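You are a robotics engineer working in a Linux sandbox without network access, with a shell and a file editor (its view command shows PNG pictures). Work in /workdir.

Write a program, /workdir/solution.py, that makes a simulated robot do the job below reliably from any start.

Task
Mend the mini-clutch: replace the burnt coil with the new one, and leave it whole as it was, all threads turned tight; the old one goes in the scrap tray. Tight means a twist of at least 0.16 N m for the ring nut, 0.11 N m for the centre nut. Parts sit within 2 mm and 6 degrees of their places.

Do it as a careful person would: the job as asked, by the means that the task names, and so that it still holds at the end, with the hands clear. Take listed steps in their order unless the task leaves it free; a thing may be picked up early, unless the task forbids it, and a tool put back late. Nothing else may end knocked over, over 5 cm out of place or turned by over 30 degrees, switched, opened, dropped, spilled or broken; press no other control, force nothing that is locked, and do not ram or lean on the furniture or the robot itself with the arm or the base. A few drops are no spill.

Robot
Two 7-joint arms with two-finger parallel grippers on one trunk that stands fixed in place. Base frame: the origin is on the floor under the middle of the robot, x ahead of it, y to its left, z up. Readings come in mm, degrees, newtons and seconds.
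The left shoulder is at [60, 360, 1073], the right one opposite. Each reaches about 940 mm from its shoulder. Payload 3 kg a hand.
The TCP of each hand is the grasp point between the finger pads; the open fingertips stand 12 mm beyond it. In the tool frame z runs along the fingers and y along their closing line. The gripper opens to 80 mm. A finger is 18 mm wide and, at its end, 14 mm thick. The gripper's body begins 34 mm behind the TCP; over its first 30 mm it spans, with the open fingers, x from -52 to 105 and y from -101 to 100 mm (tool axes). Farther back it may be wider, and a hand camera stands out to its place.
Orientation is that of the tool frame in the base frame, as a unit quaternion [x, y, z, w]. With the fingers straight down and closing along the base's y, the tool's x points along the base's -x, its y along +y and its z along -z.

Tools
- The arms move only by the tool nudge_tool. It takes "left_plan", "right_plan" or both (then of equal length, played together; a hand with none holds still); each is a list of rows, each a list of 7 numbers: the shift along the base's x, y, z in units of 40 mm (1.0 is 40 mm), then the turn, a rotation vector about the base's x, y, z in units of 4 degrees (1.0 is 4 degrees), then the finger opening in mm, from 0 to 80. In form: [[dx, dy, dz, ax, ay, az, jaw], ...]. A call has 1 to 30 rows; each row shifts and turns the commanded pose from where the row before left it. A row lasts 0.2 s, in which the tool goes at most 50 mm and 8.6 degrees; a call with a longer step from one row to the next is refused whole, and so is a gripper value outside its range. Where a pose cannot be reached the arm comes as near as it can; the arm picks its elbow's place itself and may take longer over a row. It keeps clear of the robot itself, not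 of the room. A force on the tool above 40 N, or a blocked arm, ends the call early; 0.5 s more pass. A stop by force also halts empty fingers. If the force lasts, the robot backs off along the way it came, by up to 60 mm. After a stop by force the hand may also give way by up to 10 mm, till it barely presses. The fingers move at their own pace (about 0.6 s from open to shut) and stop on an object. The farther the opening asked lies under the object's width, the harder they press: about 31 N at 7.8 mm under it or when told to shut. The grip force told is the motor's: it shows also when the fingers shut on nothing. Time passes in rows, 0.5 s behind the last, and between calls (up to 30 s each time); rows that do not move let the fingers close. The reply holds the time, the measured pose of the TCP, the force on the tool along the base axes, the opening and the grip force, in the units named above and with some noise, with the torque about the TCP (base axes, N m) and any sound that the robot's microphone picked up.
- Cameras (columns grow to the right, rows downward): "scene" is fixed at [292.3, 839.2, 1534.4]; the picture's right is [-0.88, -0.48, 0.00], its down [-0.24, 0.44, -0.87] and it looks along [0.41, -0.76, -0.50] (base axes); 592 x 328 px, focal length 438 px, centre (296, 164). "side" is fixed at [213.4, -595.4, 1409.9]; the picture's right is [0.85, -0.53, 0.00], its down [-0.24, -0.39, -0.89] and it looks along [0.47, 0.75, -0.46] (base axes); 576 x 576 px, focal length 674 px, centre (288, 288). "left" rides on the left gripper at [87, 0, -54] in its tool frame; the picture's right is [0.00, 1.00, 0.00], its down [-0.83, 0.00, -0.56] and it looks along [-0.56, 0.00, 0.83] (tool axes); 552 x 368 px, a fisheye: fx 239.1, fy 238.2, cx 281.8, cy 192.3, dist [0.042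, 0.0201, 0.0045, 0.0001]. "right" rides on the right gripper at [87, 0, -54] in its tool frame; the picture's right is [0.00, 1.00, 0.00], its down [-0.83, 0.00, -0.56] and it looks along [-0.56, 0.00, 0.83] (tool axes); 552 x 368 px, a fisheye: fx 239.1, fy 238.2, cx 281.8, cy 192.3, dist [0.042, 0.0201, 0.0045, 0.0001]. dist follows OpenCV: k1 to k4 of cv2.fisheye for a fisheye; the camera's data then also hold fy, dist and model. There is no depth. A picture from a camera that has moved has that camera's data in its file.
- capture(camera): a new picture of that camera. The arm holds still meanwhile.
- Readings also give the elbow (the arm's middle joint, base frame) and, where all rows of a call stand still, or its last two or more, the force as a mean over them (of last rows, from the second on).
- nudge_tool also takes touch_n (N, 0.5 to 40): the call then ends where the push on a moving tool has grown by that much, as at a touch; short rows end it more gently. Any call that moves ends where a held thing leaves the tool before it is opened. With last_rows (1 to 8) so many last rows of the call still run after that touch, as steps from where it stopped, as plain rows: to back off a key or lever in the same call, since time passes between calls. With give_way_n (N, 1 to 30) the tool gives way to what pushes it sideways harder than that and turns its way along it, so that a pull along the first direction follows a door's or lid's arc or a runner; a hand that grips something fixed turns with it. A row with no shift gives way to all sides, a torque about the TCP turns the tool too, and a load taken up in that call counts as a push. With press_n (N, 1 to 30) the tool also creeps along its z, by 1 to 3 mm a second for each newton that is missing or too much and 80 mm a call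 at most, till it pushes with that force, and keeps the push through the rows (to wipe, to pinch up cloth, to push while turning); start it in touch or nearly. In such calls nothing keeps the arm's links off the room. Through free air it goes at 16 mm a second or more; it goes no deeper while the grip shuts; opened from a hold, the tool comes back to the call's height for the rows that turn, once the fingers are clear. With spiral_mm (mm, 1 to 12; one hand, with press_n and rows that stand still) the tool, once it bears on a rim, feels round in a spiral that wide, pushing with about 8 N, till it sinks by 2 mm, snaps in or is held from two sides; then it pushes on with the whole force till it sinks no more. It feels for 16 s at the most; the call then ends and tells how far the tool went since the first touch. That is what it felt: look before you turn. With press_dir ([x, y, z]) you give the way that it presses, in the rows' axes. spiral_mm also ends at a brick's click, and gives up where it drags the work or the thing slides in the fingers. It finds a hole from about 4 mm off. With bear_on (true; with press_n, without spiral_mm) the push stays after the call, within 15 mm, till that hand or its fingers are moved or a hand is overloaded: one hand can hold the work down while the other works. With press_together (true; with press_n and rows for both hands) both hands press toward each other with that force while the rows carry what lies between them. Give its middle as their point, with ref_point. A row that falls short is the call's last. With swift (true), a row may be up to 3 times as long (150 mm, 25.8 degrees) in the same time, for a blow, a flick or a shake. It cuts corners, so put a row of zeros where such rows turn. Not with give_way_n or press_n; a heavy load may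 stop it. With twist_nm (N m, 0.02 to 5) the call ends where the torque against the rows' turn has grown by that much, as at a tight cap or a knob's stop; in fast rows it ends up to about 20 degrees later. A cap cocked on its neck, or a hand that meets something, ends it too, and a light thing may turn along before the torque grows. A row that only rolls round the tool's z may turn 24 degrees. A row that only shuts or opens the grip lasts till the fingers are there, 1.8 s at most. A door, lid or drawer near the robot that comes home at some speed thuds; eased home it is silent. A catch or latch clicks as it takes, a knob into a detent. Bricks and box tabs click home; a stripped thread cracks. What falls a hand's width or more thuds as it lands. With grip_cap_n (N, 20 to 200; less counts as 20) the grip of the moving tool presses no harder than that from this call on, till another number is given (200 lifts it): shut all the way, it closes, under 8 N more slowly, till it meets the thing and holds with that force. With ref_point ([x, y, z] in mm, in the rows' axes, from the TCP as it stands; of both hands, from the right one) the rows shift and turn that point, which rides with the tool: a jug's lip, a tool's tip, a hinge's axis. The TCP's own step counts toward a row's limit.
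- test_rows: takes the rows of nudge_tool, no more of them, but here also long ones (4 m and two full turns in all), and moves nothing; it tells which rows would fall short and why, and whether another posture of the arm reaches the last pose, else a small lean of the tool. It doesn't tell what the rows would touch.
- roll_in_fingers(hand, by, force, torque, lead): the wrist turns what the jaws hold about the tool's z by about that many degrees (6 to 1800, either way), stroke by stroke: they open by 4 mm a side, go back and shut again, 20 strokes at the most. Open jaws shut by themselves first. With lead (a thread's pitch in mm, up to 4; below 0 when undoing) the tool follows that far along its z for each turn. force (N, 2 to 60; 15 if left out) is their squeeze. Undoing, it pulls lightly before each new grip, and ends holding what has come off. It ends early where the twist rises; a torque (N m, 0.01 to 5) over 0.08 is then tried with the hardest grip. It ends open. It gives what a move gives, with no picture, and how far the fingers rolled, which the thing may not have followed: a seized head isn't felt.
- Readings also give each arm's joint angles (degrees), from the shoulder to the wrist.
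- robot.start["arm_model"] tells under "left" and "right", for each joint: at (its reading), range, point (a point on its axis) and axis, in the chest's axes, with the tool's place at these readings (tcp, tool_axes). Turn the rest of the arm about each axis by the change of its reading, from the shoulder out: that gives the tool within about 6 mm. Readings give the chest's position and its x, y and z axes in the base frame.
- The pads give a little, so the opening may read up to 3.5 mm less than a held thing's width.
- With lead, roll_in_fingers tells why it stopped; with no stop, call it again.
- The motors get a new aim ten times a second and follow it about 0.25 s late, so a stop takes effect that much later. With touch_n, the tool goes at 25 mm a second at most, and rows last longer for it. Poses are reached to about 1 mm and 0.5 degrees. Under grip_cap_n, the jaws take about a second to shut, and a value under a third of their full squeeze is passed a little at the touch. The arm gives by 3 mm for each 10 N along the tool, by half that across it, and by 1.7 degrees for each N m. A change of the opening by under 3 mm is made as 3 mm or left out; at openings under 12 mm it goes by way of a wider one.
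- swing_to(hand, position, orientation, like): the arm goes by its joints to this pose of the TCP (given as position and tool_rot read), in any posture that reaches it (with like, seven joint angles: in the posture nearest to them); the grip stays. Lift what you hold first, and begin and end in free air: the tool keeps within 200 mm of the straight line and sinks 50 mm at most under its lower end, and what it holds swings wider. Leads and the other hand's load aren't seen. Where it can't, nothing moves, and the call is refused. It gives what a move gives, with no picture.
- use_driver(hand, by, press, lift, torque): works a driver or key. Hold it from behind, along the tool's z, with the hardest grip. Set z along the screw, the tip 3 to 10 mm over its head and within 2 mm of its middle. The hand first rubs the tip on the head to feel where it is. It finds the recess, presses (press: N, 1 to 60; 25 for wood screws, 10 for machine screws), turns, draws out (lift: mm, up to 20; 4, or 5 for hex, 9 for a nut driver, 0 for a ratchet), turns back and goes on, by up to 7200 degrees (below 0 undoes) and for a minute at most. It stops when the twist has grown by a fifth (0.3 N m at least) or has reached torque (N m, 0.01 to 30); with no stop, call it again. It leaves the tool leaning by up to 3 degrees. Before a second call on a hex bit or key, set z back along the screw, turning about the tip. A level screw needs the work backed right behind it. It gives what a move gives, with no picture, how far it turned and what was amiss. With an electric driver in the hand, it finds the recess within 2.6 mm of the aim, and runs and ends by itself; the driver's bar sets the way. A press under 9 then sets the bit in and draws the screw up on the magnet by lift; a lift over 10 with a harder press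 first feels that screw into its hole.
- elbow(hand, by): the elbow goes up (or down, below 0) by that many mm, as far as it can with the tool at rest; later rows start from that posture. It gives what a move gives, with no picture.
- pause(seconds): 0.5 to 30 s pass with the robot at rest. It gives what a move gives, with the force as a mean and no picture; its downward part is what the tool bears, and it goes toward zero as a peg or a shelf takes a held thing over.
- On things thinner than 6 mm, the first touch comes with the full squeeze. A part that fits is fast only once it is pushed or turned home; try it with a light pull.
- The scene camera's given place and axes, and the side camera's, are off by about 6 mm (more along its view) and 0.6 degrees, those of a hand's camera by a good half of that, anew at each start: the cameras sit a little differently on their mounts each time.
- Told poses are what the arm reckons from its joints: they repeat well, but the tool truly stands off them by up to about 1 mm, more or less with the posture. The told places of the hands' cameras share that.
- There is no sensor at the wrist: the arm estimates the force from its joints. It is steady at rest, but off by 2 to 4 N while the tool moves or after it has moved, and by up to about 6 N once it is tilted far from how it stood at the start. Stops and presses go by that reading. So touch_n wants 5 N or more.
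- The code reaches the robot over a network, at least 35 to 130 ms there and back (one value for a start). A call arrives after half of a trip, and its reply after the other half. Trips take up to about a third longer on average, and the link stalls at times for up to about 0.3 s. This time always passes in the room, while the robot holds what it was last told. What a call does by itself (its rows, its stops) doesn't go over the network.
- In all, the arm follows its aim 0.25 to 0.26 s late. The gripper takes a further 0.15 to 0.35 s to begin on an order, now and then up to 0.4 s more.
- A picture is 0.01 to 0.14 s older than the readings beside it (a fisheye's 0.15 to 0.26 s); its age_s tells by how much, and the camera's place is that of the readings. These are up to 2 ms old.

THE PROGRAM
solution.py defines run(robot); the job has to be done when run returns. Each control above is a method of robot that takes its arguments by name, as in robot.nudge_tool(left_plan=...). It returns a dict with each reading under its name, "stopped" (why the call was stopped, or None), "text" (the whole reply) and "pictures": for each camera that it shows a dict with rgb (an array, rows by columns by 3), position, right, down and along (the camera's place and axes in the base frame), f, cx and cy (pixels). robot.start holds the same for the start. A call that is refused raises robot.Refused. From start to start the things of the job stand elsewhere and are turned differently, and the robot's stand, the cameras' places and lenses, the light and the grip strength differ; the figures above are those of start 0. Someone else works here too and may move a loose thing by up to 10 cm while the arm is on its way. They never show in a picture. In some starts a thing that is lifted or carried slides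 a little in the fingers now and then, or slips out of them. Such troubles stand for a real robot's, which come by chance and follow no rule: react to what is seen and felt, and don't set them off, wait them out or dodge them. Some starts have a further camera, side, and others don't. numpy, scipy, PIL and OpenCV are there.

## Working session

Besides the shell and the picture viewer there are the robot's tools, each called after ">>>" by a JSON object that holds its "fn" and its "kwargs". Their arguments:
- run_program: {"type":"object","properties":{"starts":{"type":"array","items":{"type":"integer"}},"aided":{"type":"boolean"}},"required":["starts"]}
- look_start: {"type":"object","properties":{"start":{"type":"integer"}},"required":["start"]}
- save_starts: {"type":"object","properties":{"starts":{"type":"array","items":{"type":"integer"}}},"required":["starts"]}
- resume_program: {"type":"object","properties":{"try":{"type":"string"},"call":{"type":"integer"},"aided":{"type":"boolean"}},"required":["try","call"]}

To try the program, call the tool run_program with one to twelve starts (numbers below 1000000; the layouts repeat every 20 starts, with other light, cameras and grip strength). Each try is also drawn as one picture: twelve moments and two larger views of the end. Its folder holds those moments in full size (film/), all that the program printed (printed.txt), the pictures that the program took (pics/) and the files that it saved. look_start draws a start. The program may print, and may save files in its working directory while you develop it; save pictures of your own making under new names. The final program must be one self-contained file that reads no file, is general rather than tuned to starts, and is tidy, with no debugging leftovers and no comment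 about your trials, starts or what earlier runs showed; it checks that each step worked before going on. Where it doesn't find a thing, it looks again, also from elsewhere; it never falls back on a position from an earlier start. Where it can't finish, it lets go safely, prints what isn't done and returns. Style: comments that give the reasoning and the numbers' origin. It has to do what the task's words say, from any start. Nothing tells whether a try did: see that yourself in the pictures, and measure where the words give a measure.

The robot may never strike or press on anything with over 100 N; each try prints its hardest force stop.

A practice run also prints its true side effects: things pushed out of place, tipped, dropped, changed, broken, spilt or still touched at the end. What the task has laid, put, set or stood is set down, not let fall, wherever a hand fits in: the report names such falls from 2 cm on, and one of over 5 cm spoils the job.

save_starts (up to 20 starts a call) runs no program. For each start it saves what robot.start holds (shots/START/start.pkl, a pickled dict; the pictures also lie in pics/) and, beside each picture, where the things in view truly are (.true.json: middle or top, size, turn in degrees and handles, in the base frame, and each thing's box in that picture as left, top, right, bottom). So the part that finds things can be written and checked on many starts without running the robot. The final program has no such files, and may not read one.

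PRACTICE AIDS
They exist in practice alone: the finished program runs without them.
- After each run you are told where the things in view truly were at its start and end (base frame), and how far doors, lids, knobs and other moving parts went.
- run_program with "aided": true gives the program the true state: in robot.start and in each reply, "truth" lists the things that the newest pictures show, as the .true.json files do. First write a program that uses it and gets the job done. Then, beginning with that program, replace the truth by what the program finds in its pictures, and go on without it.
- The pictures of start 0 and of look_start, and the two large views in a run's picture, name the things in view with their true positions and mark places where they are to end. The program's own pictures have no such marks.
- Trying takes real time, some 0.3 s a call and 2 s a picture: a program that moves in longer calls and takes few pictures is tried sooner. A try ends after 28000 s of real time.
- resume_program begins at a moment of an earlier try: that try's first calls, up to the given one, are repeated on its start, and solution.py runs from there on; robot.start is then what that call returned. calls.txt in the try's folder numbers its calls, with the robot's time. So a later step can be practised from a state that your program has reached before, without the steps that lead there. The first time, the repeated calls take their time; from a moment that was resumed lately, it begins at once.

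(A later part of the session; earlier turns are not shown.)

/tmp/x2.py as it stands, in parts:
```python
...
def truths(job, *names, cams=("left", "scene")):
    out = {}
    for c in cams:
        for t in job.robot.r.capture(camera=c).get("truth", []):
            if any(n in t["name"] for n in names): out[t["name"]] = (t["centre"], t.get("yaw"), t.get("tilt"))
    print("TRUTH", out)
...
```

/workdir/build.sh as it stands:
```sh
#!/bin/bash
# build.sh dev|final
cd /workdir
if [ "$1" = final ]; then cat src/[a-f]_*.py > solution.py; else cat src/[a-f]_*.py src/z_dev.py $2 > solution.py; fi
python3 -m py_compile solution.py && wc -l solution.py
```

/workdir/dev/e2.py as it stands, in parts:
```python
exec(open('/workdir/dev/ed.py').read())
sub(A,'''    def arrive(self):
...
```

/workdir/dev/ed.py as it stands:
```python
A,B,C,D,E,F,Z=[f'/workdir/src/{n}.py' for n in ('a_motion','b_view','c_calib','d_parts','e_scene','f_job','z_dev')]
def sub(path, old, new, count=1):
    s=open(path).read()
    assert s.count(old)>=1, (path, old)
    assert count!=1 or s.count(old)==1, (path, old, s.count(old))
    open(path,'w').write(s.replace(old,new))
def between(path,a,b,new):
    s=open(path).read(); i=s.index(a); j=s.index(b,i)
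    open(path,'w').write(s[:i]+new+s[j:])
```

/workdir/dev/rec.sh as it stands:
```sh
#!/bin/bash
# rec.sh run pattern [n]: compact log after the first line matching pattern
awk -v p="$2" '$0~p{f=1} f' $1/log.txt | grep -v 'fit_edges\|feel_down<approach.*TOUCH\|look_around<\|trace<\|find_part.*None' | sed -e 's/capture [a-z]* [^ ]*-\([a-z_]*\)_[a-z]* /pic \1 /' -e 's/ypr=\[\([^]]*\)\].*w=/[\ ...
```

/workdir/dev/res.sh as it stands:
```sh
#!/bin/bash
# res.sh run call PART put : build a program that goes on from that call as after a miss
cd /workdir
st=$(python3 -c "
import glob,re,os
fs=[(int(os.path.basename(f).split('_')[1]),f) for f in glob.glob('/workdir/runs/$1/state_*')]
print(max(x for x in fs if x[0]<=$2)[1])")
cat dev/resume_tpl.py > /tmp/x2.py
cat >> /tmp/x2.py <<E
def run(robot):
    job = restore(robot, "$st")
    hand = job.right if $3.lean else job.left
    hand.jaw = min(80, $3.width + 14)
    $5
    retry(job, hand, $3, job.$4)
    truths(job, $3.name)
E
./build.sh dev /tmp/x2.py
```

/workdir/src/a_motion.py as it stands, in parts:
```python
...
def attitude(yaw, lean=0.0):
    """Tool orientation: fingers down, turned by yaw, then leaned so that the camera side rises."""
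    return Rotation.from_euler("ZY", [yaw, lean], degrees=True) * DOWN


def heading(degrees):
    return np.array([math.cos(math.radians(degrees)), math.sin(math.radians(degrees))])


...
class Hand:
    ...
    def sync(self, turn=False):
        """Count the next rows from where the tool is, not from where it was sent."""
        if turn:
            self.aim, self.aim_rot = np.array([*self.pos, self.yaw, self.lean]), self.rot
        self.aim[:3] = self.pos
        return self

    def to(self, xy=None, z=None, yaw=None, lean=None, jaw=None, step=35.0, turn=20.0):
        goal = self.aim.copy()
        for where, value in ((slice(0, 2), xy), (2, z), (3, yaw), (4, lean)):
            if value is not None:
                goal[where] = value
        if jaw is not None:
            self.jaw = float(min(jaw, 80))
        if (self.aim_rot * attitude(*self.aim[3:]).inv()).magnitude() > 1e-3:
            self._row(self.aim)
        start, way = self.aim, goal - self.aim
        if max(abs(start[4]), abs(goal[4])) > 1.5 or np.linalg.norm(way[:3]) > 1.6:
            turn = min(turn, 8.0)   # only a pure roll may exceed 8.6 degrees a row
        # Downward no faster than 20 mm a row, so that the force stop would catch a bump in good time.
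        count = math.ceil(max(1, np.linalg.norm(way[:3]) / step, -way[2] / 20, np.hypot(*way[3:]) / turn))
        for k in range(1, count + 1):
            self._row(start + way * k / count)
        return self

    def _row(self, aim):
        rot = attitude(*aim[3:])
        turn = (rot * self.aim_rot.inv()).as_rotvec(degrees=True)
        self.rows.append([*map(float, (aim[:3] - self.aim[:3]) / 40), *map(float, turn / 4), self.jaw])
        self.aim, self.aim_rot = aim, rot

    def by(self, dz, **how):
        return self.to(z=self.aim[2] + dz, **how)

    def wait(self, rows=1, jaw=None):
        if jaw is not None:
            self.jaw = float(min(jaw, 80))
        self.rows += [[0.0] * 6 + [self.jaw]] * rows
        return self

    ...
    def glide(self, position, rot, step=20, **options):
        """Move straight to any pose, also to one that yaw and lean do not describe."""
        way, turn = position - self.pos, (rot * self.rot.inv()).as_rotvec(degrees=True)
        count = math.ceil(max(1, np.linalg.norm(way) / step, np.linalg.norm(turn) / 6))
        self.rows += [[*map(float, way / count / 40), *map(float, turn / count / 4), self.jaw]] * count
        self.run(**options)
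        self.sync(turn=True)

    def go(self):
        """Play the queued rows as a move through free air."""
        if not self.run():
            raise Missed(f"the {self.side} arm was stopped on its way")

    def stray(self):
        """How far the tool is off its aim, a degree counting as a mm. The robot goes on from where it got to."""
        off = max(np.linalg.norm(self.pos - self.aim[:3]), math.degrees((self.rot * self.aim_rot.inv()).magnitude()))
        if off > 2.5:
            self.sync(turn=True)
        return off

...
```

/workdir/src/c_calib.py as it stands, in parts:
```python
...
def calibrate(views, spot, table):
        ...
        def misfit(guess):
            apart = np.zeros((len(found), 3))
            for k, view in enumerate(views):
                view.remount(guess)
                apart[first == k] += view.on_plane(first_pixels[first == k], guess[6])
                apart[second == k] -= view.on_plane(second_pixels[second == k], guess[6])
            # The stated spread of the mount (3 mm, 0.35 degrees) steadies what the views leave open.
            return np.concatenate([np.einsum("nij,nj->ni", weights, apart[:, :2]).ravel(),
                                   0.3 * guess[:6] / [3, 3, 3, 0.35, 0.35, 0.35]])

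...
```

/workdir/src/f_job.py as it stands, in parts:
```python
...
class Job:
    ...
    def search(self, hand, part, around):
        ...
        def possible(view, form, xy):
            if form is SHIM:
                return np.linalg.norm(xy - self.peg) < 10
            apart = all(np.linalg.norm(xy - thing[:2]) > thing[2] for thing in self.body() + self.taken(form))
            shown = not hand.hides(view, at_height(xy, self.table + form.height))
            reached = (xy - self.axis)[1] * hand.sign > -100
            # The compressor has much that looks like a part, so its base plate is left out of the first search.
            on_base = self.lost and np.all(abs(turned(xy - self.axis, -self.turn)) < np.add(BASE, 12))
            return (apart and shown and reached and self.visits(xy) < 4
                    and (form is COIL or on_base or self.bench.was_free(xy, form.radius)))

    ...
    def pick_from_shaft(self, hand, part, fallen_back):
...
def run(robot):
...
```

```bash
cd /workdir && grep -n "passed its limit" runs/061_start108/log.txt runs/052_start108/log.txt | cut -c1-330; dev/rec.sh runs/061_start108 'resumed' 200 | grep -v "settle<\|regrip\|clasp\|screw_on\|tighten<" | cut -c1-150 | head -90
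```

```text
runs/052_start108/log.txt:254:216 t=446.0 feel_down<lower ringnut l n=23 d=[  0.6  -0.5 -44.3] jaw=0 {'touch_n': 5} p=[630.2, 353.7, 855.7] ypr=[59.4  0.3  0. ] F=[1.6, -1.0, -1.0] T=0.02 w=40.8 g=30.7 stopped in row 22 (left hand): the force on the tool passed its limit at 40 N (the readings are from after the stop); the comman
## resumed; trying again
3 pic look_around [('ring nut', [660.0, 281.0, 851.0], -124.0, 160)]
5 pic look_around [('ring nut', [660.0, 281.0, 851.0], -124.0, 160)]
7 pic look_around [('ring nut', [660.0, 281.0, 851.0], -124.0, 160)]
9 pic look_around [('ring nut', [660.0, 281.0, 851.0], -124.0, 160)]
11 pic look_around [('ring nut', [660.0, 281.0, 851.0], -124.0, 160)]
13 pic look_around [('ring nut', [660.0, 281.0, 851.0], -124.0, 160)]
 >> search ring nut None
14 arrive<pick_from_shaft ringnut l jaw=55 p=[720.4, 190.1, 1102.1] [ 0.2 -0.2 0.2] w=55.2 
15 arrive<top_of ringnut l jaw=33 p=[720.3, 190.1, 1102.1] [ 0.2 -0.2 0.2] w=33.2 
16 feel_down<top_of ringnut l jaw=33 {'touch_n': 6} p=[720.7, 189.7, 1038.5] [ 0.2 -0.2 0.2] w=33.2 
17 top_of<pick_from_shaft ringnut l jaw=33 {'touch_n': 6} p=[720.7, 190.0, 1021.6] [ 0.2 -0.2 0.2] w=33.2 
## the ring nut is not on the shaft; trying again
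20 pic look_around [('ring nut', [660.0, 281.0, 851.0], -124.0, 160)]
 >> find_part ring nut [661.9 282.8]
22 pic look_around [('ring nut', [660.0, 281.0, 851.0], -124.0, 160)]
 >> find_part ring nut [662.15 281.55]
 >> search ring nut [662.15 281.55]
23 approach<trace ringnut l jaw=55 p=[663.4, 281.4, 1102.4] [-45.3 -26.8 0. ] w=55.2 
24 feel_down<approach ringnut l jaw=55 {'touch_n': 8} p=[662.8, 281.2, 952.2] [-45.3 -26.9 -0. ] w=55.2 
25 feel_down<approach ringnut l jaw=55 {'touch_n': 8} p=[662.8, 281.2, 902.1] [-45.3 -26.9 -0. ] w=55.2 
 >> approach ring nut yaw -45
26 feel_down<fish ringnut l jaw=55 {'touch_n': 6} p=[662.7, 281.2, 857.3] [-45.3 -26.8 -0.1] w=55.2 
27 shut<fish ringnut l jaw=0 {'grip_cap_n': 30} p=[662.8, 281.5, 857.1] [-45.3 -26.8 0. ] w=41.2 
28 lay_aside<fish ringnut l jaw=0 p=[631.8, 353.2, 906.1] [ -0.4 -27.1 -0.1] w=41.2 
29 feel_down<lay_aside ringnut l jaw=0 {'touch_n': 6} p=[632.1, 353.8, 855.1] [ -0.5 -26.9 -0. ] w=41.2 TOUCH 
30 feel_down<lay_aside ringnut l jaw=0 {'touch_n': 6} p=[631.3, 353.2, 855.1] [ 0. -26.9 0. ] w=41.2 TOUCH 
31 release<lay_aside ringnut l jaw=55 p=[631.3, 353.2, 855.1] [ 0. -26.9 0. ] w=55.2 
32 lay_aside<fish ringnut l jaw=55 p=[631.9, 353.2, 905.8] [ 0.2 -26.9 -0.2] w=55.2 
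## the ring nut had to be lifted into the open; trying again
35 pic look_around [('ring nut', [631.0, 353.0, 845.0], -81.0, 180)]
 >> find_part ring nut [631.55 353.75]
37 pic look_around [('ring nut', [631.0, 353.0, 845.0], -81.0, 180)]
39 pic look_around [('ring nut', [631.0, 353.0, 845.0], -81.0, 180)]
 >> find_part ring nut [631.8 353.75]
 >> search ring nut [631.8 353.75]
40 approach<pick_from_table ringnut l jaw=55 p=[631.8, 353.7, 1101.7] [59.7 0. 0. ] w=55.2 
41 feel_down<approach ringnut l jaw=55 {'touch_n': 8} p=[631.5, 353.8, 955.0] [59.9 0. 0. ] w=55.2 
42 feel_down<approach ringnut l jaw=55 {'touch_n': 8} p=[631.4, 354.4, 896.2] [59.9 0. 0. ] w=55.2 
 >> approach ring nut yaw 60
43 look_closely<pick_from_table ringnut l jaw=55 p=[631.7, 353.3, 891.7] [59.8 0. 0. ] w=55.2 
44 pic look_closely [('ring nut', [631.0, 353.0, 845.0], -81.0, 180)]
 >> find_part ring nut [631.4 354.05]
45 look_closely<pick_from_table ringnut l jaw=55 p=[630.8, 352.9, 891.8] [59.8 0. 0. ] w=55.2 
46 pic look_closely [('ring nut', [631.0, 353.0, 845.0], -81.0, 180)]
 >> find_part ring nut [631.4 354.15]
52 feel_down<grasp ringnut l jaw=55 {'touch_n': 7} p=[629.9, 352.9, 854.7] [59.7 -0.1 0.1] w=55.2 
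 >> grasp ring nut ahead -0.77 w 40.8
54 pick_from_table<ringnut l jaw=0 p=[630.6, 353.3, 904.6] [59.7 -0.1 0.1] w=40.8 
55 arrive<fit ringnut l jaw=0 p=[720.5, 191.0, 1069.7] [84.9 0.2 0.3] w=40.8 
61 feel_down<lower ringnut l jaw=0 {'touch_n': 5} p=[720.3, 190.7, 1026.8] [84.8 0.3 0.3] w=40.8 
 >> lower ring nut above -6.0
62 fit<ringnut l jaw=0 p=[720.4, 191.1, 1067.4] [84.8 0.3 0.3] w=40.8 
63 turn_over<fit ringnut l jaw=0 p=[559.7, 350.1, 1180.8] [75.3 -0.4 -0.2] w=40.8 
64 turn_over<fit ringnut r jaw=55 p=[560.3, -49.9, 1132.1] [-0.1 -0. -0.2] w=55.2 
65 turn_over<fit ringnut r jaw=55 p=[560.1, -49.8, 1181.2] [ 0.1 -0.1 -0.2] w=55.2 
66 glide<turn_over ringnut l jaw=0 p=[560.1, 199.8, 1180.7] [87.3 85.1 -2.7] w=40.8 
67 glide<turn_over ringnut r jaw=55 p=[560.6, 80.1, 1169.3] [ 0.1 -0.1 95.3] w=55.2 
68 glide<turn_over ringnut r jaw=55 p=[559.8, 159.6, 1177.5] [-0.1 -0.2 94.9] w=55.2 
69 glide<turn_over ringnut r jaw=55 {'touch_n': 7} p=[559.9, 178.7, 1178.6] [-0.1 -0.2 94.9] w=55.2 
70 shut<turn_over ringnut r jaw=0 {'grip_cap_n': 200} p=[559.9, 178.7, 1178.6] [-0.1 -0.2 95.1] w=40.8 
71 release<turn_over ringnut l jaw=55 p=[560.0, 199.9, 1180.7] [86.5 85.2 -3.4] w=54.8 
72 glide<turn_over ringnut r jaw=0 p=[559.9, 80.2, 1168.9] [ 0.2 -0.1 94.9] w=40.8 
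73 glide<turn_over ringnut r jaw=0 p=[560.8, -49.8, 1183.0] [ 0.2 -0.2 -0.3] w=40.8 
74 glide<turn_over ringnut l jaw=55 p=[560.3, 350.2, 1180.8] [75.4 -0.5 -0.5] w=54.8 
75 stand_aside<turn_over ringnut l jaw=55 p=[560.4, 549.5, 1132.1] [75.3 -0.6 0.2] w=54.8 
76 lay_aside<turn_over ringnut r jaw=0 p=[560.2, 123.5, 904.8] [-0.2 0.3 -0.1] w=40.8 
77 feel_down<lay_aside ringnut r jaw=0 {'touch_n': 6} p=[560.5, 124.3, 855.3] [-0.2 0.2 -0.1] w=40.8 TOUCH 
78 feel_down<lay_aside ringnut r jaw=0 {'touch_n': 6} p=[561.2, 123.4, 855.2] [-0.2 0.1 0.1] w=40.8 TOUCH 
79 release<lay_aside ringnut r jaw=55 p=[561.2, 123.4, 855.1] [-0.2 0.1 0.1] w=54.8 
80 lay_aside<turn_over ringnut r jaw=55 p=[560.5, 123.3, 904.7] [ 0.1 0. -0.2] w=54.8 
81 stand_aside<turn_over ringnut r jaw=55 p=[560.1, -170.9, 1133.0] [ 0.1 0.1 -0.1] w=54.8 
## the ring nut lay upside down; trying again
84 pic look_around [('ring nut', [561.0, 126.0, 845.0], 51.0, 0)]
 >> find_part ring nut [561.65 126.5 ]
86 pic look_around [('ring nut', [561.0, 126.0, 845.0], 51.0, 0)]
 >> find_part ring nut [561.35 126.8 ]
 >> search ring nut [561.35 126.8 ]
87 approach<pick_from_table ringnut l jaw=55 p=[560.8, 126.4, 1102.2] [59.9 -0.2 0. ] w=54.8 
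88 feel_down<approach ringnut l jaw=55 {'touch_n': 8} p=[561.0, 126.9, 955.8] [59.9 -0.2 0. ] w=54.8 
89 feel_down<approach ringnut l jaw=55 {'touch_n': 8} p=[560.9, 127.2, 896.8] [59.9 0. 0. ] w=54.8 
 >> approach ring nut yaw 60
90 look_closely<pick_from_table ringnut l jaw=55 p=[561.4, 126.1, 891.4] [59.9 -0.2 0. ] w=54.8 
91 pic look_closely [('ring nut', [561.0, 126.0, 845.0], 51.0, 0)]
 >> find_part ring nut [561.45 127. ]
92 look_closely<pick_from_table ringnut l jaw=55 p=[560.5, 125.8, 891.8] [59.9 -0.2 0. ] w=54.8 
93 pic look_closely [('ring nut', [561.0, 126.0, 845.0], 51.0, 0)]
 >> find_part ring nut [561.85 126.75]
96 feel_down<grasp ringnut l jaw=55 {'touch_n': 7} p=[561.8, 125.2, 856.0] [59.9 -0.2 0. ] w=54.8 
 >> grasp ring nut ahead -0.04 w 40.8
```

```bash
cd /workdir && python3 dev/drops.py runs/053_start103 runs/053_start3 runs/053_start111 runs/053_start12 runs/053_start109 runs/053_start0 runs/053_start110 runs/053_start105 runs/053_start17 runs/053_start2 | cut -c1-230; dev/res.sh 053_start103 694 PLATE park
```

```text
103 #143 dust cap 131 (-8,168,9) tilt 180 ok stops=2 {'the jaws do not fit th': 2, 'slid': 1, 'had tumbled': 2}
103 #436 centre nut 0 (-55,66,13) tilt 180 ok  {'lifted': 1, 'the jaws read 15.9 mm ': 1, 'had tumbled': 3, 'the jaws do not fit th': 1, 'slipped out of the fin': 1, 'the jaws read 15.7 mm ': 1}
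103 #694 clutch plate 69 (-4,18,186) tilt 23 FAIL  {'the fingers do not go ': 11}
103 #2130 new coil 133 (49,-151,12) tilt 0 FAIL  {'lifted': 1, 'does not go down': 10}
3 #71 dust cap 132 (99,487,-831) tilt 180 FAIL  {'the jaws read 14.0 mm ': 10, 'the jaws read 13.8 mm ': 1}
3 #489 clutch plate 34 (-2,18,186) tilt 23 FAIL  {'the fingers do not go ': 11}
3 #1934 new coil 9 (184,-210,12) tilt 0 FAIL  {'the hand has no room a': 7, 'slid': 1, 'the plug of  does not ': 3}
111 #308 centre nut 65 (-22,82,13) tilt 0 FAIL  {'the jaws miss': 3, 'the hand does not get ': 3, 'the jaws read 7.2 mm o': 2, 'the hand has no room a': 2}
111 #446 clutch plate 138 (-56,498,-827) tilt 0 FAIL  {'is not on the shaft': 11}
111 #765 ring nut 126 (-50,59,13) tilt 180 ok  {'is not on the shaft': 1, 'the hand does not get ': 2, 'slid': 2, 'the jaws miss': 1, 'lifted': 1}
111 #980 pulley 66 (-1,26,176) tilt 47 FAIL stops=2 {'the jaws read 0.0 mm o': 9, 'the jaws read 38.5 mm ': 1, 'the jaws read 38.8 mm ': 1}
111 #1538 new coil 65 (-103,-192,16) tilt 0 FAIL  {'the hand has no room a': 5, 'slid': 1, 'the plug of  does not ': 5}
12 #76 dust cap 131 (96,1227,-831) tilt 180 FAIL  {'the jaws read 13.8 mm ': 10, 'the jaws read 14.0 mm ': 1}
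12 #474 centre nut 34 None FAIL stops=5 {'the jaws read 7.3 mm o': 6, 'the left arm was stopp': 5}
12 #977 pulley 99 (4,25,177) tilt 49 FAIL stops=2 {'the jaws read 0.0 mm o': 10, 'the jaws read 39.3 mm ': 1}
12 #1546 new coil 6 (258,-531,15) tilt 172 FAIL  {'the plug of  does not ': 11}
109 #220 centre nut 102 (-10,15,191) tilt 0 FAIL  {'the jaws read 7.3 mm o': 11}
109 #668 gap shim 86 (-98,50,4) tilt 9 FAIL  {'slid': 1, 'is not where it was pu': 1, 'the jaws read 16.9 mm ': 9}
109 #1106 pulley 132 (60,179,48) tilt 90 FAIL  {'is not on the shaft': 9, 'the jaws read 29.6 mm ': 2}
109 #1391 new coil 6 (178,-253,12) tilt 180 FAIL stops=2 {'the jaws miss': 1, 'the hand has no room a': 5, 'slid': 1, 'is not on the shaft': 2, 'the plug of  does not ': 2}
0 #225 centre nut 34 (-14,9,191) tilt 180 FAIL  {'the jaws read 7.2 mm o': 7, 'the jaws miss': 1, 'the jaws read 7.5 mm o': 1, 'the hand has no room a': 1, 'the hand does not get ': 1}
0 #459 clutch plate 138 (-74,125,13) tilt 180 FAIL  {'the jaws miss': 2, 'slid': 3, 'is not where it was': 2, 'is not on the shaft': 4}
0 #817 ring nut 127 None FAIL  {'is not on the shaft': 11}
0 #1019 pulley 127 None FAIL  {'the jaws miss': 4, 'is not on the shaft': 4, 'slid': 3}
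0 #1272 new coil 6 None FAIL  {'is not where it was': 5, 'is not on the shaft': 5, 'the plug of  does not ': 1}
110 #289 centre nut 68 (-13,16,191) tilt 180 FAIL  {'the jaws read 7.4 mm o': 11}
110 #536 clutch plate 34 (0,0,173) tilt 0 FAIL  {'does not go down': 11}
105 #471 gap shim 56 (-560,105,-839) tilt 0 FAIL  {'the jaws read 16.8 mm ': 11}
17 #73 dust cap 99 (-772,1164,-827) tilt 90 FAIL  {'the jaws read 13.8 mm ': 9, 'the jaws read 14.1 mm ': 2}
17 #400 centre nut 67 None FAIL  {'the jaws read 7.2 mm o': 11}
17 #647 clutch plate 34 (-6,18,186) tilt 23 FAIL  {'the fingers do not go ': 11}
17 #1968 new coil 65 (-120,-197,16) tilt 0 FAIL  {'the hand has no room a': 5, 'slid': 1, 'the plug of  does not ': 5}
2 #69 dust cap 99 (389,796,-827) tilt 90 FAIL  {'the jaws read 13.8 mm ': 11}
2 #663 gap shim 84 None FAIL  {'the jaws read 16.8 mm ': 11}
2 #1044 ring nut 32 (-39,61,15) tilt 6 ok  {'is not on the shaft': 3, 'the hand has no room a': 1, 'slid': 1, 'lifted': 1}
2 #1176 pulley 98 (1,129,16) tilt 180 FAIL  {'the jaws miss': 4, 'slid': 3, 'is not on the shaft': 4}
2 #1358 burnt coil 116 (-461,-206,-810) tilt 90 FAIL  {'is not on the shaft': 10, 'the jaws read 29.5 mm ': 1}
{'dust cap': (16, 4), 'centre nut': (16, 6), 'clutch plate': (14, 6), 'new coil': (9, 7), 'gap shim': (11, 3), 'ring nut': (11, 1), 'pulley': (7, 5), 'burnt coil': (4, 1)} 88 33
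1552 solution.py
```

>>> {"fn": "resume_program", "kwargs": {"try": "053_start103", "call": 694, "aided": true}}

```text
start 103: the program ran to its end; ended at 1496 s after 79 calls; force stops 2, the hardest at 48 N; side effects: none; picture: runs/062_start103/film.png
truly, at the start (base frame, mm): new coil middle [767.0, -63.0, 852.0], turned -81.0 degrees; six-rib pulley middle [720.0, 90.0, 992.0], turned -90.0 degrees; clutch plate middle [720.0, 90.0, 1013.0], turned -90.0 degrees; dust cap middle [720.0, 90.0, 1036.0], turned -90.0 degrees; burnt coil middle [705.0, 90.0, 982.0], turned -90.0 degrees; scrap top [615.0, -140.0, 844.0], turned -90.0 degrees
truly, at the end (base frame, mm): new coil middle [767.0, -63.0, 852.0], turned -81.0 degrees; six-rib pulley middle [720.0, 90.0, 992.0], turned -89.0 degrees; gap shim middle [720.0, 90.0, 1021.0], turned -40.0 degrees; clutch plate middle [679.0, 399.0, 853.0], turned 20.0 degrees; ring nut middle [720.0, 90.0, 1013.0], turned -90.0 degrees; centre nut middle [580.0, 319.0, 845.0], turned 89.0 degrees; dust cap middle [585.0, 389.0, 849.0], turned -121.0 degrees; burnt coil middle [705.0, 90.0, 982.0], turned -90.0 degrees; scrap top [615.0, -140.0, 844.0], turned -90.0 degrees; scrap tray middle [615.0, -140.0, 855.0], turned -90.0 degrees; leaflet middle [986.0, 71.0, 973.0], turned -79.0 degrees
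truly, parts that move: spare ring pliers grip turns from 0 (shut) to 9 (open) degrees: -0 at the start, -0 to -0 on the way, -0 at the end
resumed; trying again
the fingers do not go round the clutch plate; trying again
the clutch plate had to be lifted into the open; trying again
OK clutch plate
TRUTH {'clutch plate': ([679.0, 399.0, 853.0], 20.0, 0)}
```

```bash
cd /workdir; grep -c "passed its limit" runs/062_start103/log.txt; dev/res.sh 053_start111 980 PULLEY park
```

```text
0
1552 solution.py
```

>>> {"fn": "resume_program", "kwargs": {"try": "053_start111", "call": 984, "aided": true}}

```text
start 111: the program ran to its end; ended at 1788 s after 4 calls; force stops 1, the hardest at 45 N; side effects: cl plate on the floor; cl ring nut on the floor; picture: runs/063_start111/film.png
truly, at the start (base frame, mm): new coil middle [778.0, -170.0, 852.0], turned -81.0 degrees; six-rib pulley middle [720.0, 40.0, 992.0], turned -90.0 degrees; clutch plate middle [720.0, 40.0, 1013.0], turned -90.0 degrees; dust cap middle [720.0, 40.0, 1036.0], turned -90.0 degrees; burnt coil middle [705.0, 40.0, 982.0], turned -90.0 degrees; scrap top [615.0, -190.0, 844.0], turned -90.0 degrees; scrap tray middle [615.0, -190.0, 855.0], turned -90.0 degrees
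truly, at the end (base frame, mm): new coil middle [778.0, -170.0, 852.0], turned -81.0 degrees; six-rib pulley middle [720.0, 40.0, 992.0], turned -90.0 degrees; gap shim middle [595.0, 105.0, 857.0], turned -72.0 degrees; clutch plate middle [664.0, 538.0, 13.0], turned -69.0 degrees; ring nut middle [-177.0, 196.0, 5.0], turned -59.0 degrees; centre nut middle [700.0, 118.0, 853.0], turned 32.0 degrees; dust cap middle [587.0, 342.0, 849.0], turned 77.0 degrees; burnt coil middle [705.0, 40.0, 982.0], turned -90.0 degrees; scrap top [615.0, -190.0, 844.0], turned -90.0 degrees; leaflet middle [956.0, 154.0, 973.0], turned -86.0 degrees; scrap tray middle [615.0, -190.0, 855.0], turned -90.0 degrees
truly, parts that move: spare ring pliers grip turns from 0 (shut) to 9 (open) degrees: -0 at the start, -0 to -0 on the way, -0 at the end
resumed; trying again
FAIL row 1 steps farther than a row can; nothing moved
TRUTH {'six-rib pulley': ([720.0, 40.0, 992.0], -90.0, 0)}
```

```bash
cd /workdir && cut -c1-700 runs/063_start111/log.txt | head -12; grep -n "^97[6-9] \|^98[0-1] " runs/053_start111/log.txt | cut -c1-250; sed -n '980,990p' runs/063_start111/calls.txt
```

```text
   >> CARRY pulley
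## resumed; trying again
1 t=1788.2 trace<_carry2 pulley l n=4 d=[0. 0. 0.] jaw=65  p=[718.2, 72.8, 1114.8] ypr=[-73.9 -10.7 -16.1] F=[0.0, 2.2, -0.7] T=-0.11 w=64.8 g=0.0  ['stops so far: 1, the hardest at 45 N']
   >> REFUSED nudge_tool {'left_plan': [[0.0, 0.0, 0.0, 1.0947518746475722, -3.7976138476475056, 0.7360759226818617, 64.8], [0.0, 0.0, 0.0, 0.0, 0.0, 0.0, 64.8], [0.0, 0.0, 0.0, 0.24836559226324334, 0.0893036860155037, 1.8479258636265303, 64.8], [0.0, 0.0, 0.0, 0.2348120876964738, 0.12051514107302472, 1.8479258636265306, 64.8], [0.0, 0.0, 0.0, 0.21735569281852865, 0.14972347362923705, 1.8479258636265334, 64.8], [0.0, 0.0, 0.0, 0.19628655621207092, 0.17644320221145657, 1.8479258636265319, 64.8], [0.0, 0.0, 0.0, 0.1719548750493705, 0.20023020926669063, 1.8479258636265294, 64.8], [0.0, 0.0, 0.0, 0.14476507434787952, 0.22068912298815369, 1.8479258636265314, 64.8], [0.0, 0.0, 0.0, 0.1151690848866
## FAIL row 1 steps farther than a row can; nothing moved
## TRUTH {'six-rib pulley': ([720.0, 40.0, 992.0], -90.0, 0)}
1640:976 t=1791.7 settle<grasp pulley l n=2 d=[ 0.2 -0.3 -1.7] jaw=65  p=[719.9, 39.7, 1024.8] ypr=[0.3 0.1 0.2] F=[0.0, 0.2, 1.0] T=-0.13 w=65.0 g=0.1  
1641:977 t=1793.1 feel_down<grasp pulley l n=4 d=[ -0.1  -0.2 -11.6] jaw=65 {'touch_n': 7} p=[720.1, 39.2, 1013.8] ypr=[0.3 0.1 0.2] F=[0.2, 0.6, 0.6] T=-0.18 w=65.0 g=0.1  
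1642:978 t=1794.4 shut<clasp pulley l n=2 d=[-0.3  0.3 -0.6] jaw=0 {'grip_cap_n': 200} p=[720.2, 39.4, 1012.7] ypr=[0.3 0.1 0.2] F=[0.3, 0.6, 0.4] T=-0.15 w=50.8 g=39.0  
1644:979 t=1797.0 pick_from_shaft<_carry2 pulley l n=10 d=[ 0.  0. 77.] jaw=0  p=[720.1, 39.5, 1090.5] ypr=[0.3 0.1 0.2] F=[0.0, 0.3, -7.2] T=-0.17 w=50.8 g=39.4  
1645:980 t=1799.3 _ferry2<set_down pulley l n=7 d=[ 4.2 65.7  3. ] jaw=65  p=[723.8, 105.6, 1092.9] ypr=[0.3 0.1 0.2] F=[-0.3, -0.6, -0.5] T=-0.13 w=64.8 g=0.0  
1647:981 t=1800.7 trace<_carry2 pulley l n=4 d=[0. 0. 0.] jaw=65  p=[723.8, 105.7, 1092.9] ypr=[0.3 0.1 0.2] F=[-0.3, -0.6, -0.4] T=-0.14 w=64.8 g=0.0  
980 1778.8 s nudge_tool
981 1780.1 s nudge_tool
982 1781.9 s nudge_tool
983 1784.5 s nudge_tool
984 1786.8 s nudge_tool
985 1788.2 s nudge_tool
986 1788.3 s capture
987 1788.3 s capture
```

```bash
cd /workdir && cat > /tmp/e.py <<'E'
exec(open('/workdir/dev/ed.py').read())
sub(A,'''        if (self.aim_rot * attitude(*self.aim[3:]).inv()).magnitude() > 1e-3:
            self._row(self.aim)
''','''        level = attitude(*self.aim[3:])
        if apart(self.aim_rot, level) > 0.06:   # a stop has left the jaws' closing line askew
            self._queue(self.aim, level, math.ceil(apart(self.aim_rot, level) / 8))
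''')
sub(A,'''            self._row(start + way * k / count)
''','''            aim = start + way * k / count
            self._queue(aim, attitude(*aim[3:]), 1)
''')
between(A,'    def _row(self, aim):','    def by(self','''    def _queue(self, aim, rot, count):
        way, turn = aim[:3] - self.aim[:3], (rot * self.aim_rot.inv()).as_rotvec(degrees=True)
        self.rows += [[*map(float, way / count / 40), *map(float, turn / count / 4), self.jaw]] * count
        self.aim, self.aim_rot = aim, rot

''')
between(A,'        way, turn = position - self.pos,','        self.run(**options)\n','''        count = math.ceil(max(1, np.linalg.norm(position - self.pos) / step, apart(rot, self.rot) / 6))
        self.sync(turn=True)._queue(np.array([*position, self.yaw, self.lean]), rot, count)
''')
sub(A,'math.degrees((self.rot * self.aim_rot.inv()).magnitude()))','apart(self.rot, self.aim_rot))')
sub(A,'''def heading(degrees):''','''def apart(first, second):
    """The angle between two orientations."""
    return math.degrees((first * second.inv()).magnitude())


def heading(degrees):''')
sub(C,'apart = np.zeros','split = np.zeros')
sub(C,'apart[first','split[first');sub(C,'apart[second','split[second');sub(C,'apart[:, :2]','split[:, :2]')
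sub(F,'            apart = all(np','            clear = all(np');sub(F,'return (apart and shown','return (clear and shown')
E
python3 /tmp/e.py; grep -n "apart" src/[a-f]*.py | cut -c1-140; ls runs/052_start100/state*; cat > dev/dropat.py <<'E'

def drop_at(job, hand, part, offset, lift=10):
    """experiment: take the part off the shaft, and open the hand this far from the shaft"""
    job.pick_from_shaft(hand, part, False)
    hand.to(hand.aim[:2] + offset).go()
    hand.held = None; hand.wait(jaw=min(80, part.width + 14)).wait(4).run(); hand.sync(turn=True)
    truths(job, part.name)
E
```

```text
src/a_motion.py:3:The left hand takes the stack apart (dust cap, centre nut, clutch plate, gap shim, ring nut, pulley) and
src/a_motion.py:47:def apart(first, second):
src/a_motion.py:102:        if apart(self.aim_rot, level) > 0.06:   # a stop has left the jaws' closing line askew
src/a_motion.py:103:            self._queue(self.aim, level, math.ceil(apart(self.aim_rot, level) / 8))
src/a_motion.py:143:        count = math.ceil(max(1, np.linalg.norm(position - self.pos) / step, apart(rot, self.rot) / 6))
src/a_motion.py:155:        off = max(np.linalg.norm(self.pos - self.aim[:3]), apart(self.rot, self.aim_rot))
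src/c_calib.py:4:    """The table's grain at these points (1 mm apart), and where bare wood shows."""
src/f_job.py:594:            # The hexagon forces the jaws apart only at twice the 0.11 N m asked: 25 N on a 7 mm flat, and friction.
runs/052_start100/state_063_dustcap.pk
runs/052_start100/state_083_centrenut.pk
runs/052_start100/state_129_clutchplate.pk
runs/052_start100/state_147_gapshim.pk
runs/052_start100/state_172_ringnut.pk
runs/052_start100/state_213_pulley.pk
runs/052_start100/state_238_burntcoil.pk
runs/052_start100/state_257_newcoil.pk
runs/052_start100/state_286_pulley.pk
runs/052_start100/state_329_ringnut.pk
runs/052_start100/state_382_gapshim.pk
runs/052_start100/state_405_clutchplate.pk
runs/052_start100/state_436_centrenut.pk
runs/052_start100/state_483_dustcap.pk
```

```bash
cd /workdir && sed -i 's#^cat dev/resume_tpl.py > /tmp/x2.py#cat dev/resume_tpl.py dev/dropat.py > /tmp/x2.py#' dev/res.sh && dev/res.sh 052_start100 213 PULLEY park "drop_at(job, hand, PULLEY, np.array([1, 24]))"
```

```text
1564 solution.py
```

>>> {"fn": "resume_program", "kwargs": {"try": "052_start100", "call": 213, "aided": true}}

```text
start 100: the program ran to its end; ended at 1019 s after 303 calls; force stops 0; side effects: cl pulley on the floor; picture: runs/064_start100/film.png
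truly, at the start (base frame, mm): new coil middle [782.0, -76.0, 852.0], turned -108.0 degrees; six-rib pulley middle [720.0, 140.0, 992.0], turned -90.0 degrees; clutch plate middle [720.0, 140.0, 1013.0], turned -90.0 degrees; dust cap middle [720.0, 140.0, 1036.0], turned -90.0 degrees; burnt coil middle [705.0, 140.0, 982.0], turned -90.0 degrees; scrap top [615.0, -90.0, 844.0], turned -90.0 degrees
truly, at the end (base frame, mm): new coil middle [782.0, -76.0, 852.0], turned -108.0 degrees; six-rib pulley middle [258.0, 558.0, 16.0], turned -20.0 degrees; gap shim middle [596.0, 204.0, 857.0], turned -90.0 degrees; clutch plate middle [678.0, 446.0, 853.0], turned -89.0 degrees; ring nut middle [632.0, 305.0, 845.0], turned 126.0 degrees; centre nut middle [582.0, 370.0, 845.0], turned 120.0 degrees; dust cap middle [588.0, 441.0, 849.0], turned -91.0 degrees; burnt coil middle [705.0, 140.0, 982.0], turned -90.0 degrees; scrap top [615.0, -90.0, 844.0], turned -90.0 degrees; leaflet middle [929.0, 282.0, 973.0], turned -99.0 degrees; scrap tray middle [615.0, -90.0, 855.0], turned -90.0 degrees
truly, parts that move: spare ring pliers grip turns from 0 (shut) to 9 (open) degrees: -0 at the start, -0 to -0 on the way, -0 at the end
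TRUTH {'six-rib pulley': ([705.0, 328.0, 857.0], 158.0, 180)}
resumed; trying again
the pulley lay upside down; trying again
the pulley slipped out of the fingers; trying again
the jaws read 29.8 mm on the pulley; trying again
the jaws miss the pulley; trying again
the pulley is not on the shaft; trying again
the jaws miss the pulley; trying again
the pulley is not on the shaft; trying again
the jaws miss the pulley; trying again
the pulley is not on the shaft; trying again
the jaws miss the pulley; trying again
the pulley is not on the shaft; trying again
the jaws miss the pulley; trying again
the pulley is not on the shaft; trying again
the jaws miss the pulley; trying again
the pulley is not on the shaft; trying again
FAIL sixteen tries with the pulley have failed
TRUTH {'six-rib pulley': ([258.0, 558.0, 16.0], -20.0, 0)}
```

```bash
cd /workdir && dev/rec.sh runs/064_start100 'lay upside' 200 | grep -v "settle<" | cut -c1-200 | head -34; grep -c slipped runs/052_start100/printed.txt
```

```text
## the pulley lay upside down; trying again
57 pic look_around [('six-rib pulley', [558.0, 61.0, 856.0], 82.0, 0)]
 >> find_part pulley [558.95 61.9 ]
 >> find_part pulley [561.9 63.5]
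 >> search pulley [561.9 63.5]
58 approach<way_up pulley l jaw=0 p=[584.5, 23.4, 1101.8] [-60. 0.2 0.1] w=0.0 
59 feel_down<approach pulley l jaw=0 {'touch_n': 8} p=[584.2, 23.4, 954.7] [-60. 0.2 0.1] w=0.0 
60 feel_down<approach pulley l jaw=0 {'touch_n': 8} p=[584.4, 23.2, 925.6] [-60. 0.2 0.1] w=0.0 
 >> approach pulley yaw -60
61 feel_down<way_up pulley l jaw=0 {'touch_n': 6} p=[584.1, 23.6, 879.9] [-60.1 0.2 0.1] w=0.0 
62 way_up<trace pulley l jaw=0 p=[584.1, 23.8, 910.2] [-60. 0.2 0.1] w=0.0 
63 approach<pick_from_table pulley l jaw=65 p=[561.8, 63.5, 1102.3] [ 0.1 -0.1 -0. ] w=64.3 
64 feel_down<approach pulley l jaw=65 {'touch_n': 8} p=[562.2, 63.6, 952.8] [ 0.1 -0.1 -0. ] w=64.3 
65 feel_down<approach pulley l jaw=65 {'touch_n': 8} p=[562.1, 63.4, 917.2] [ 0. -0.1 0. ] w=64.3 
 >> approach pulley yaw 0
66 look_closely<pick_from_table pulley l jaw=65 p=[562.2, 63.3, 915.4] [ 0. -0.1 0. ] w=64.3 
67 pic look_closely [('six-rib pulley', [558.0, 61.0, 856.0], 82.0, 0)]
 >> find_part pulley [559.45 62.25]
68 look_closely<pick_from_table pulley l jaw=65 p=[558.7, 62.1, 915.5] [ 0. -0.1 0. ] w=64.3 
69 pic look_closely [('six-rib pulley', [558.0, 61.0, 856.0], 82.0, 0)]
 >> find_part pulley [559.5 62. ]
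72 feel_down<grasp pulley l jaw=65 {'touch_n': 7} p=[558.9, 62.8, 877.5] [ 0. -0.1 0. ] w=64.3 
73 shut<clasp pulley l jaw=0 {'grip_cap_n': 200} p=[559.0, 62.0, 878.8] [ 0.1 -0.1 -0. ] w=50.4 
 >> grasp pulley ahead -0.05 w 50.4
74 pick_from_table<pulley l jaw=0 p=[558.5, 62.1, 927.6] [0. 0. 0.1] w=50.4 
75 arrive<set_down pulley l jaw=0 p=[646.0, 194.9, 1093.2] [-0.1 -0.1 -0.1] w=0.0 stopped in row 11 (left hand): the held thing left the tool
## the pulley slipped out of the fingers; trying again
78 pic look_around [('six-rib pulley', [258.0, 558.0, 16.0], -20.0, 0)]
80 pic look_around [('six-rib pulley', [258.0, 558.0, 16.0], -20.0, 0)]
82 pic look_around [('six-rib pulley', [258.0, 558.0, 16.0], -20.0, 0)]
84 pic look_around [('six-rib pulley', [258.0, 558.0, 16.0], -20.0, 0)]
86 pic look_around [('six-rib pulley', [258.0, 558.0, 16.0], -20.0, 0)]
88 pic look_around [('six-rib pulley', [258.0, 558.0, 16.0], -20.0, 0)]
 >> search pulley None
2
```

```bash
cd /workdir && dev/res.sh 052_start100 213 PULLEY park "drop_at(job, hand, PULLEY, np.array([1, 14]))"
```

```text
1564 solution.py
```

>>> {"fn": "resume_program", "kwargs": {"try": "052_start100", "call": 213, "aided": true}}

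```text
start 100: the program ran to its end; ended at 690 s after 144 calls; force stops 0; side effects: none; picture: runs/065_start100/film.png
truly, at the start (base frame, mm): new coil middle [782.0, -76.0, 852.0], turned -108.0 degrees; six-rib pulley middle [720.0, 140.0, 992.0], turned -90.0 degrees; clutch plate middle [720.0, 140.0, 1013.0], turned -90.0 degrees; dust cap middle [720.0, 140.0, 1036.0], turned -90.0 degrees; burnt coil middle [705.0, 140.0, 982.0], turned -90.0 degrees; scrap top [615.0, -90.0, 844.0], turned -90.0 degrees
truly, at the end (base frame, mm): new coil middle [782.0, -76.0, 852.0], turned -108.0 degrees; six-rib pulley middle [742.0, 340.0, 856.0], turned 52.0 degrees; gap shim middle [596.0, 204.0, 857.0], turned -90.0 degrees; clutch plate middle [678.0, 446.0, 853.0], turned -89.0 degrees; ring nut middle [632.0, 305.0, 845.0], turned 126.0 degrees; centre nut middle [582.0, 370.0, 845.0], turned 120.0 degrees; dust cap middle [588.0, 441.0, 849.0], turned -91.0 degrees; burnt coil middle [705.0, 139.0, 982.0], turned -89.0 degrees; scrap top [615.0, -90.0, 844.0], turned -90.0 degrees; leaflet middle [929.0, 282.0, 973.0], turned -99.0 degrees; scrap tray middle [615.0, -90.0, 855.0], turned -90.0 degrees
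TRUTH {'six-rib pulley': ([730.0, 164.0, 1017.0], -95.0, 49)}
resumed; trying again
the fingers do not go round the pulley; trying again
the jaws miss the pulley; trying again
the jaws read 0.0 mm on the pulley; trying again
the pulley had to be lifted into the open; trying again
OK pulley
TRUTH {'six-rib pulley': ([742.0, 340.0, 856.0], 52.0, 0)}
```

```bash
cd /workdir && dev/res.sh 052_start100 83 NUT park "drop_at(job, hand, NUT, np.array([-9, 14]))"
```

```text
1564 solution.py
```

>>> {"fn": "resume_program", "kwargs": {"try": "052_start100", "call": 83, "aided": true}}

```text
start 100: the program ran to its end; ended at 403 s after 133 calls; force stops 0; side effects: none; picture: runs/066_start100/film.png
truly, at the start (base frame, mm): new coil middle [782.0, -76.0, 852.0], turned -108.0 degrees; six-rib pulley middle [720.0, 140.0, 992.0], turned -90.0 degrees; clutch plate middle [720.0, 140.0, 1013.0], turned -90.0 degrees; dust cap middle [720.0, 140.0, 1036.0], turned -90.0 degrees; burnt coil middle [705.0, 140.0, 982.0], turned -90.0 degrees; scrap top [615.0, -90.0, 844.0], turned -90.0 degrees
truly, at the end (base frame, mm): new coil middle [782.0, -76.0, 852.0], turned -108.0 degrees; six-rib pulley middle [720.0, 140.0, 992.0], turned -90.0 degrees; clutch plate middle [720.0, 140.0, 1013.0], turned -90.0 degrees; centre nut middle [582.0, 371.0, 845.0], turned -180.0 degrees; dust cap middle [588.0, 441.0, 849.0], turned -91.0 degrees; burnt coil middle [705.0, 140.0, 982.0], turned -90.0 degrees; scrap top [615.0, -90.0, 844.0], turned -90.0 degrees; scrap tray middle [615.0, -90.0, 855.0], turned -90.0 degrees; leaflet middle [929.0, 282.0, 973.0], turned -99.0 degrees
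truly, parts that move: spare ring pliers grip turns from 0 (shut) to 9 (open) degrees: -0 at the start, -0 to -0 on the way, -0 at the end
TRUTH {'centre nut': ([713.0, 154.0, 1031.0], 145.0, 0)}
resumed; trying again
the jaws miss the centre nut; trying again
the jaws read 7.3 mm on the centre nut; trying again
the centre nut had to be lifted into the open; trying again
OK centre nut
TRUTH {'centre nut': ([582.0, 371.0, 845.0], -180.0, 0)}
```

```bash
cd /workdir && ./build.sh dev
```

```text
1515 solution.py
```

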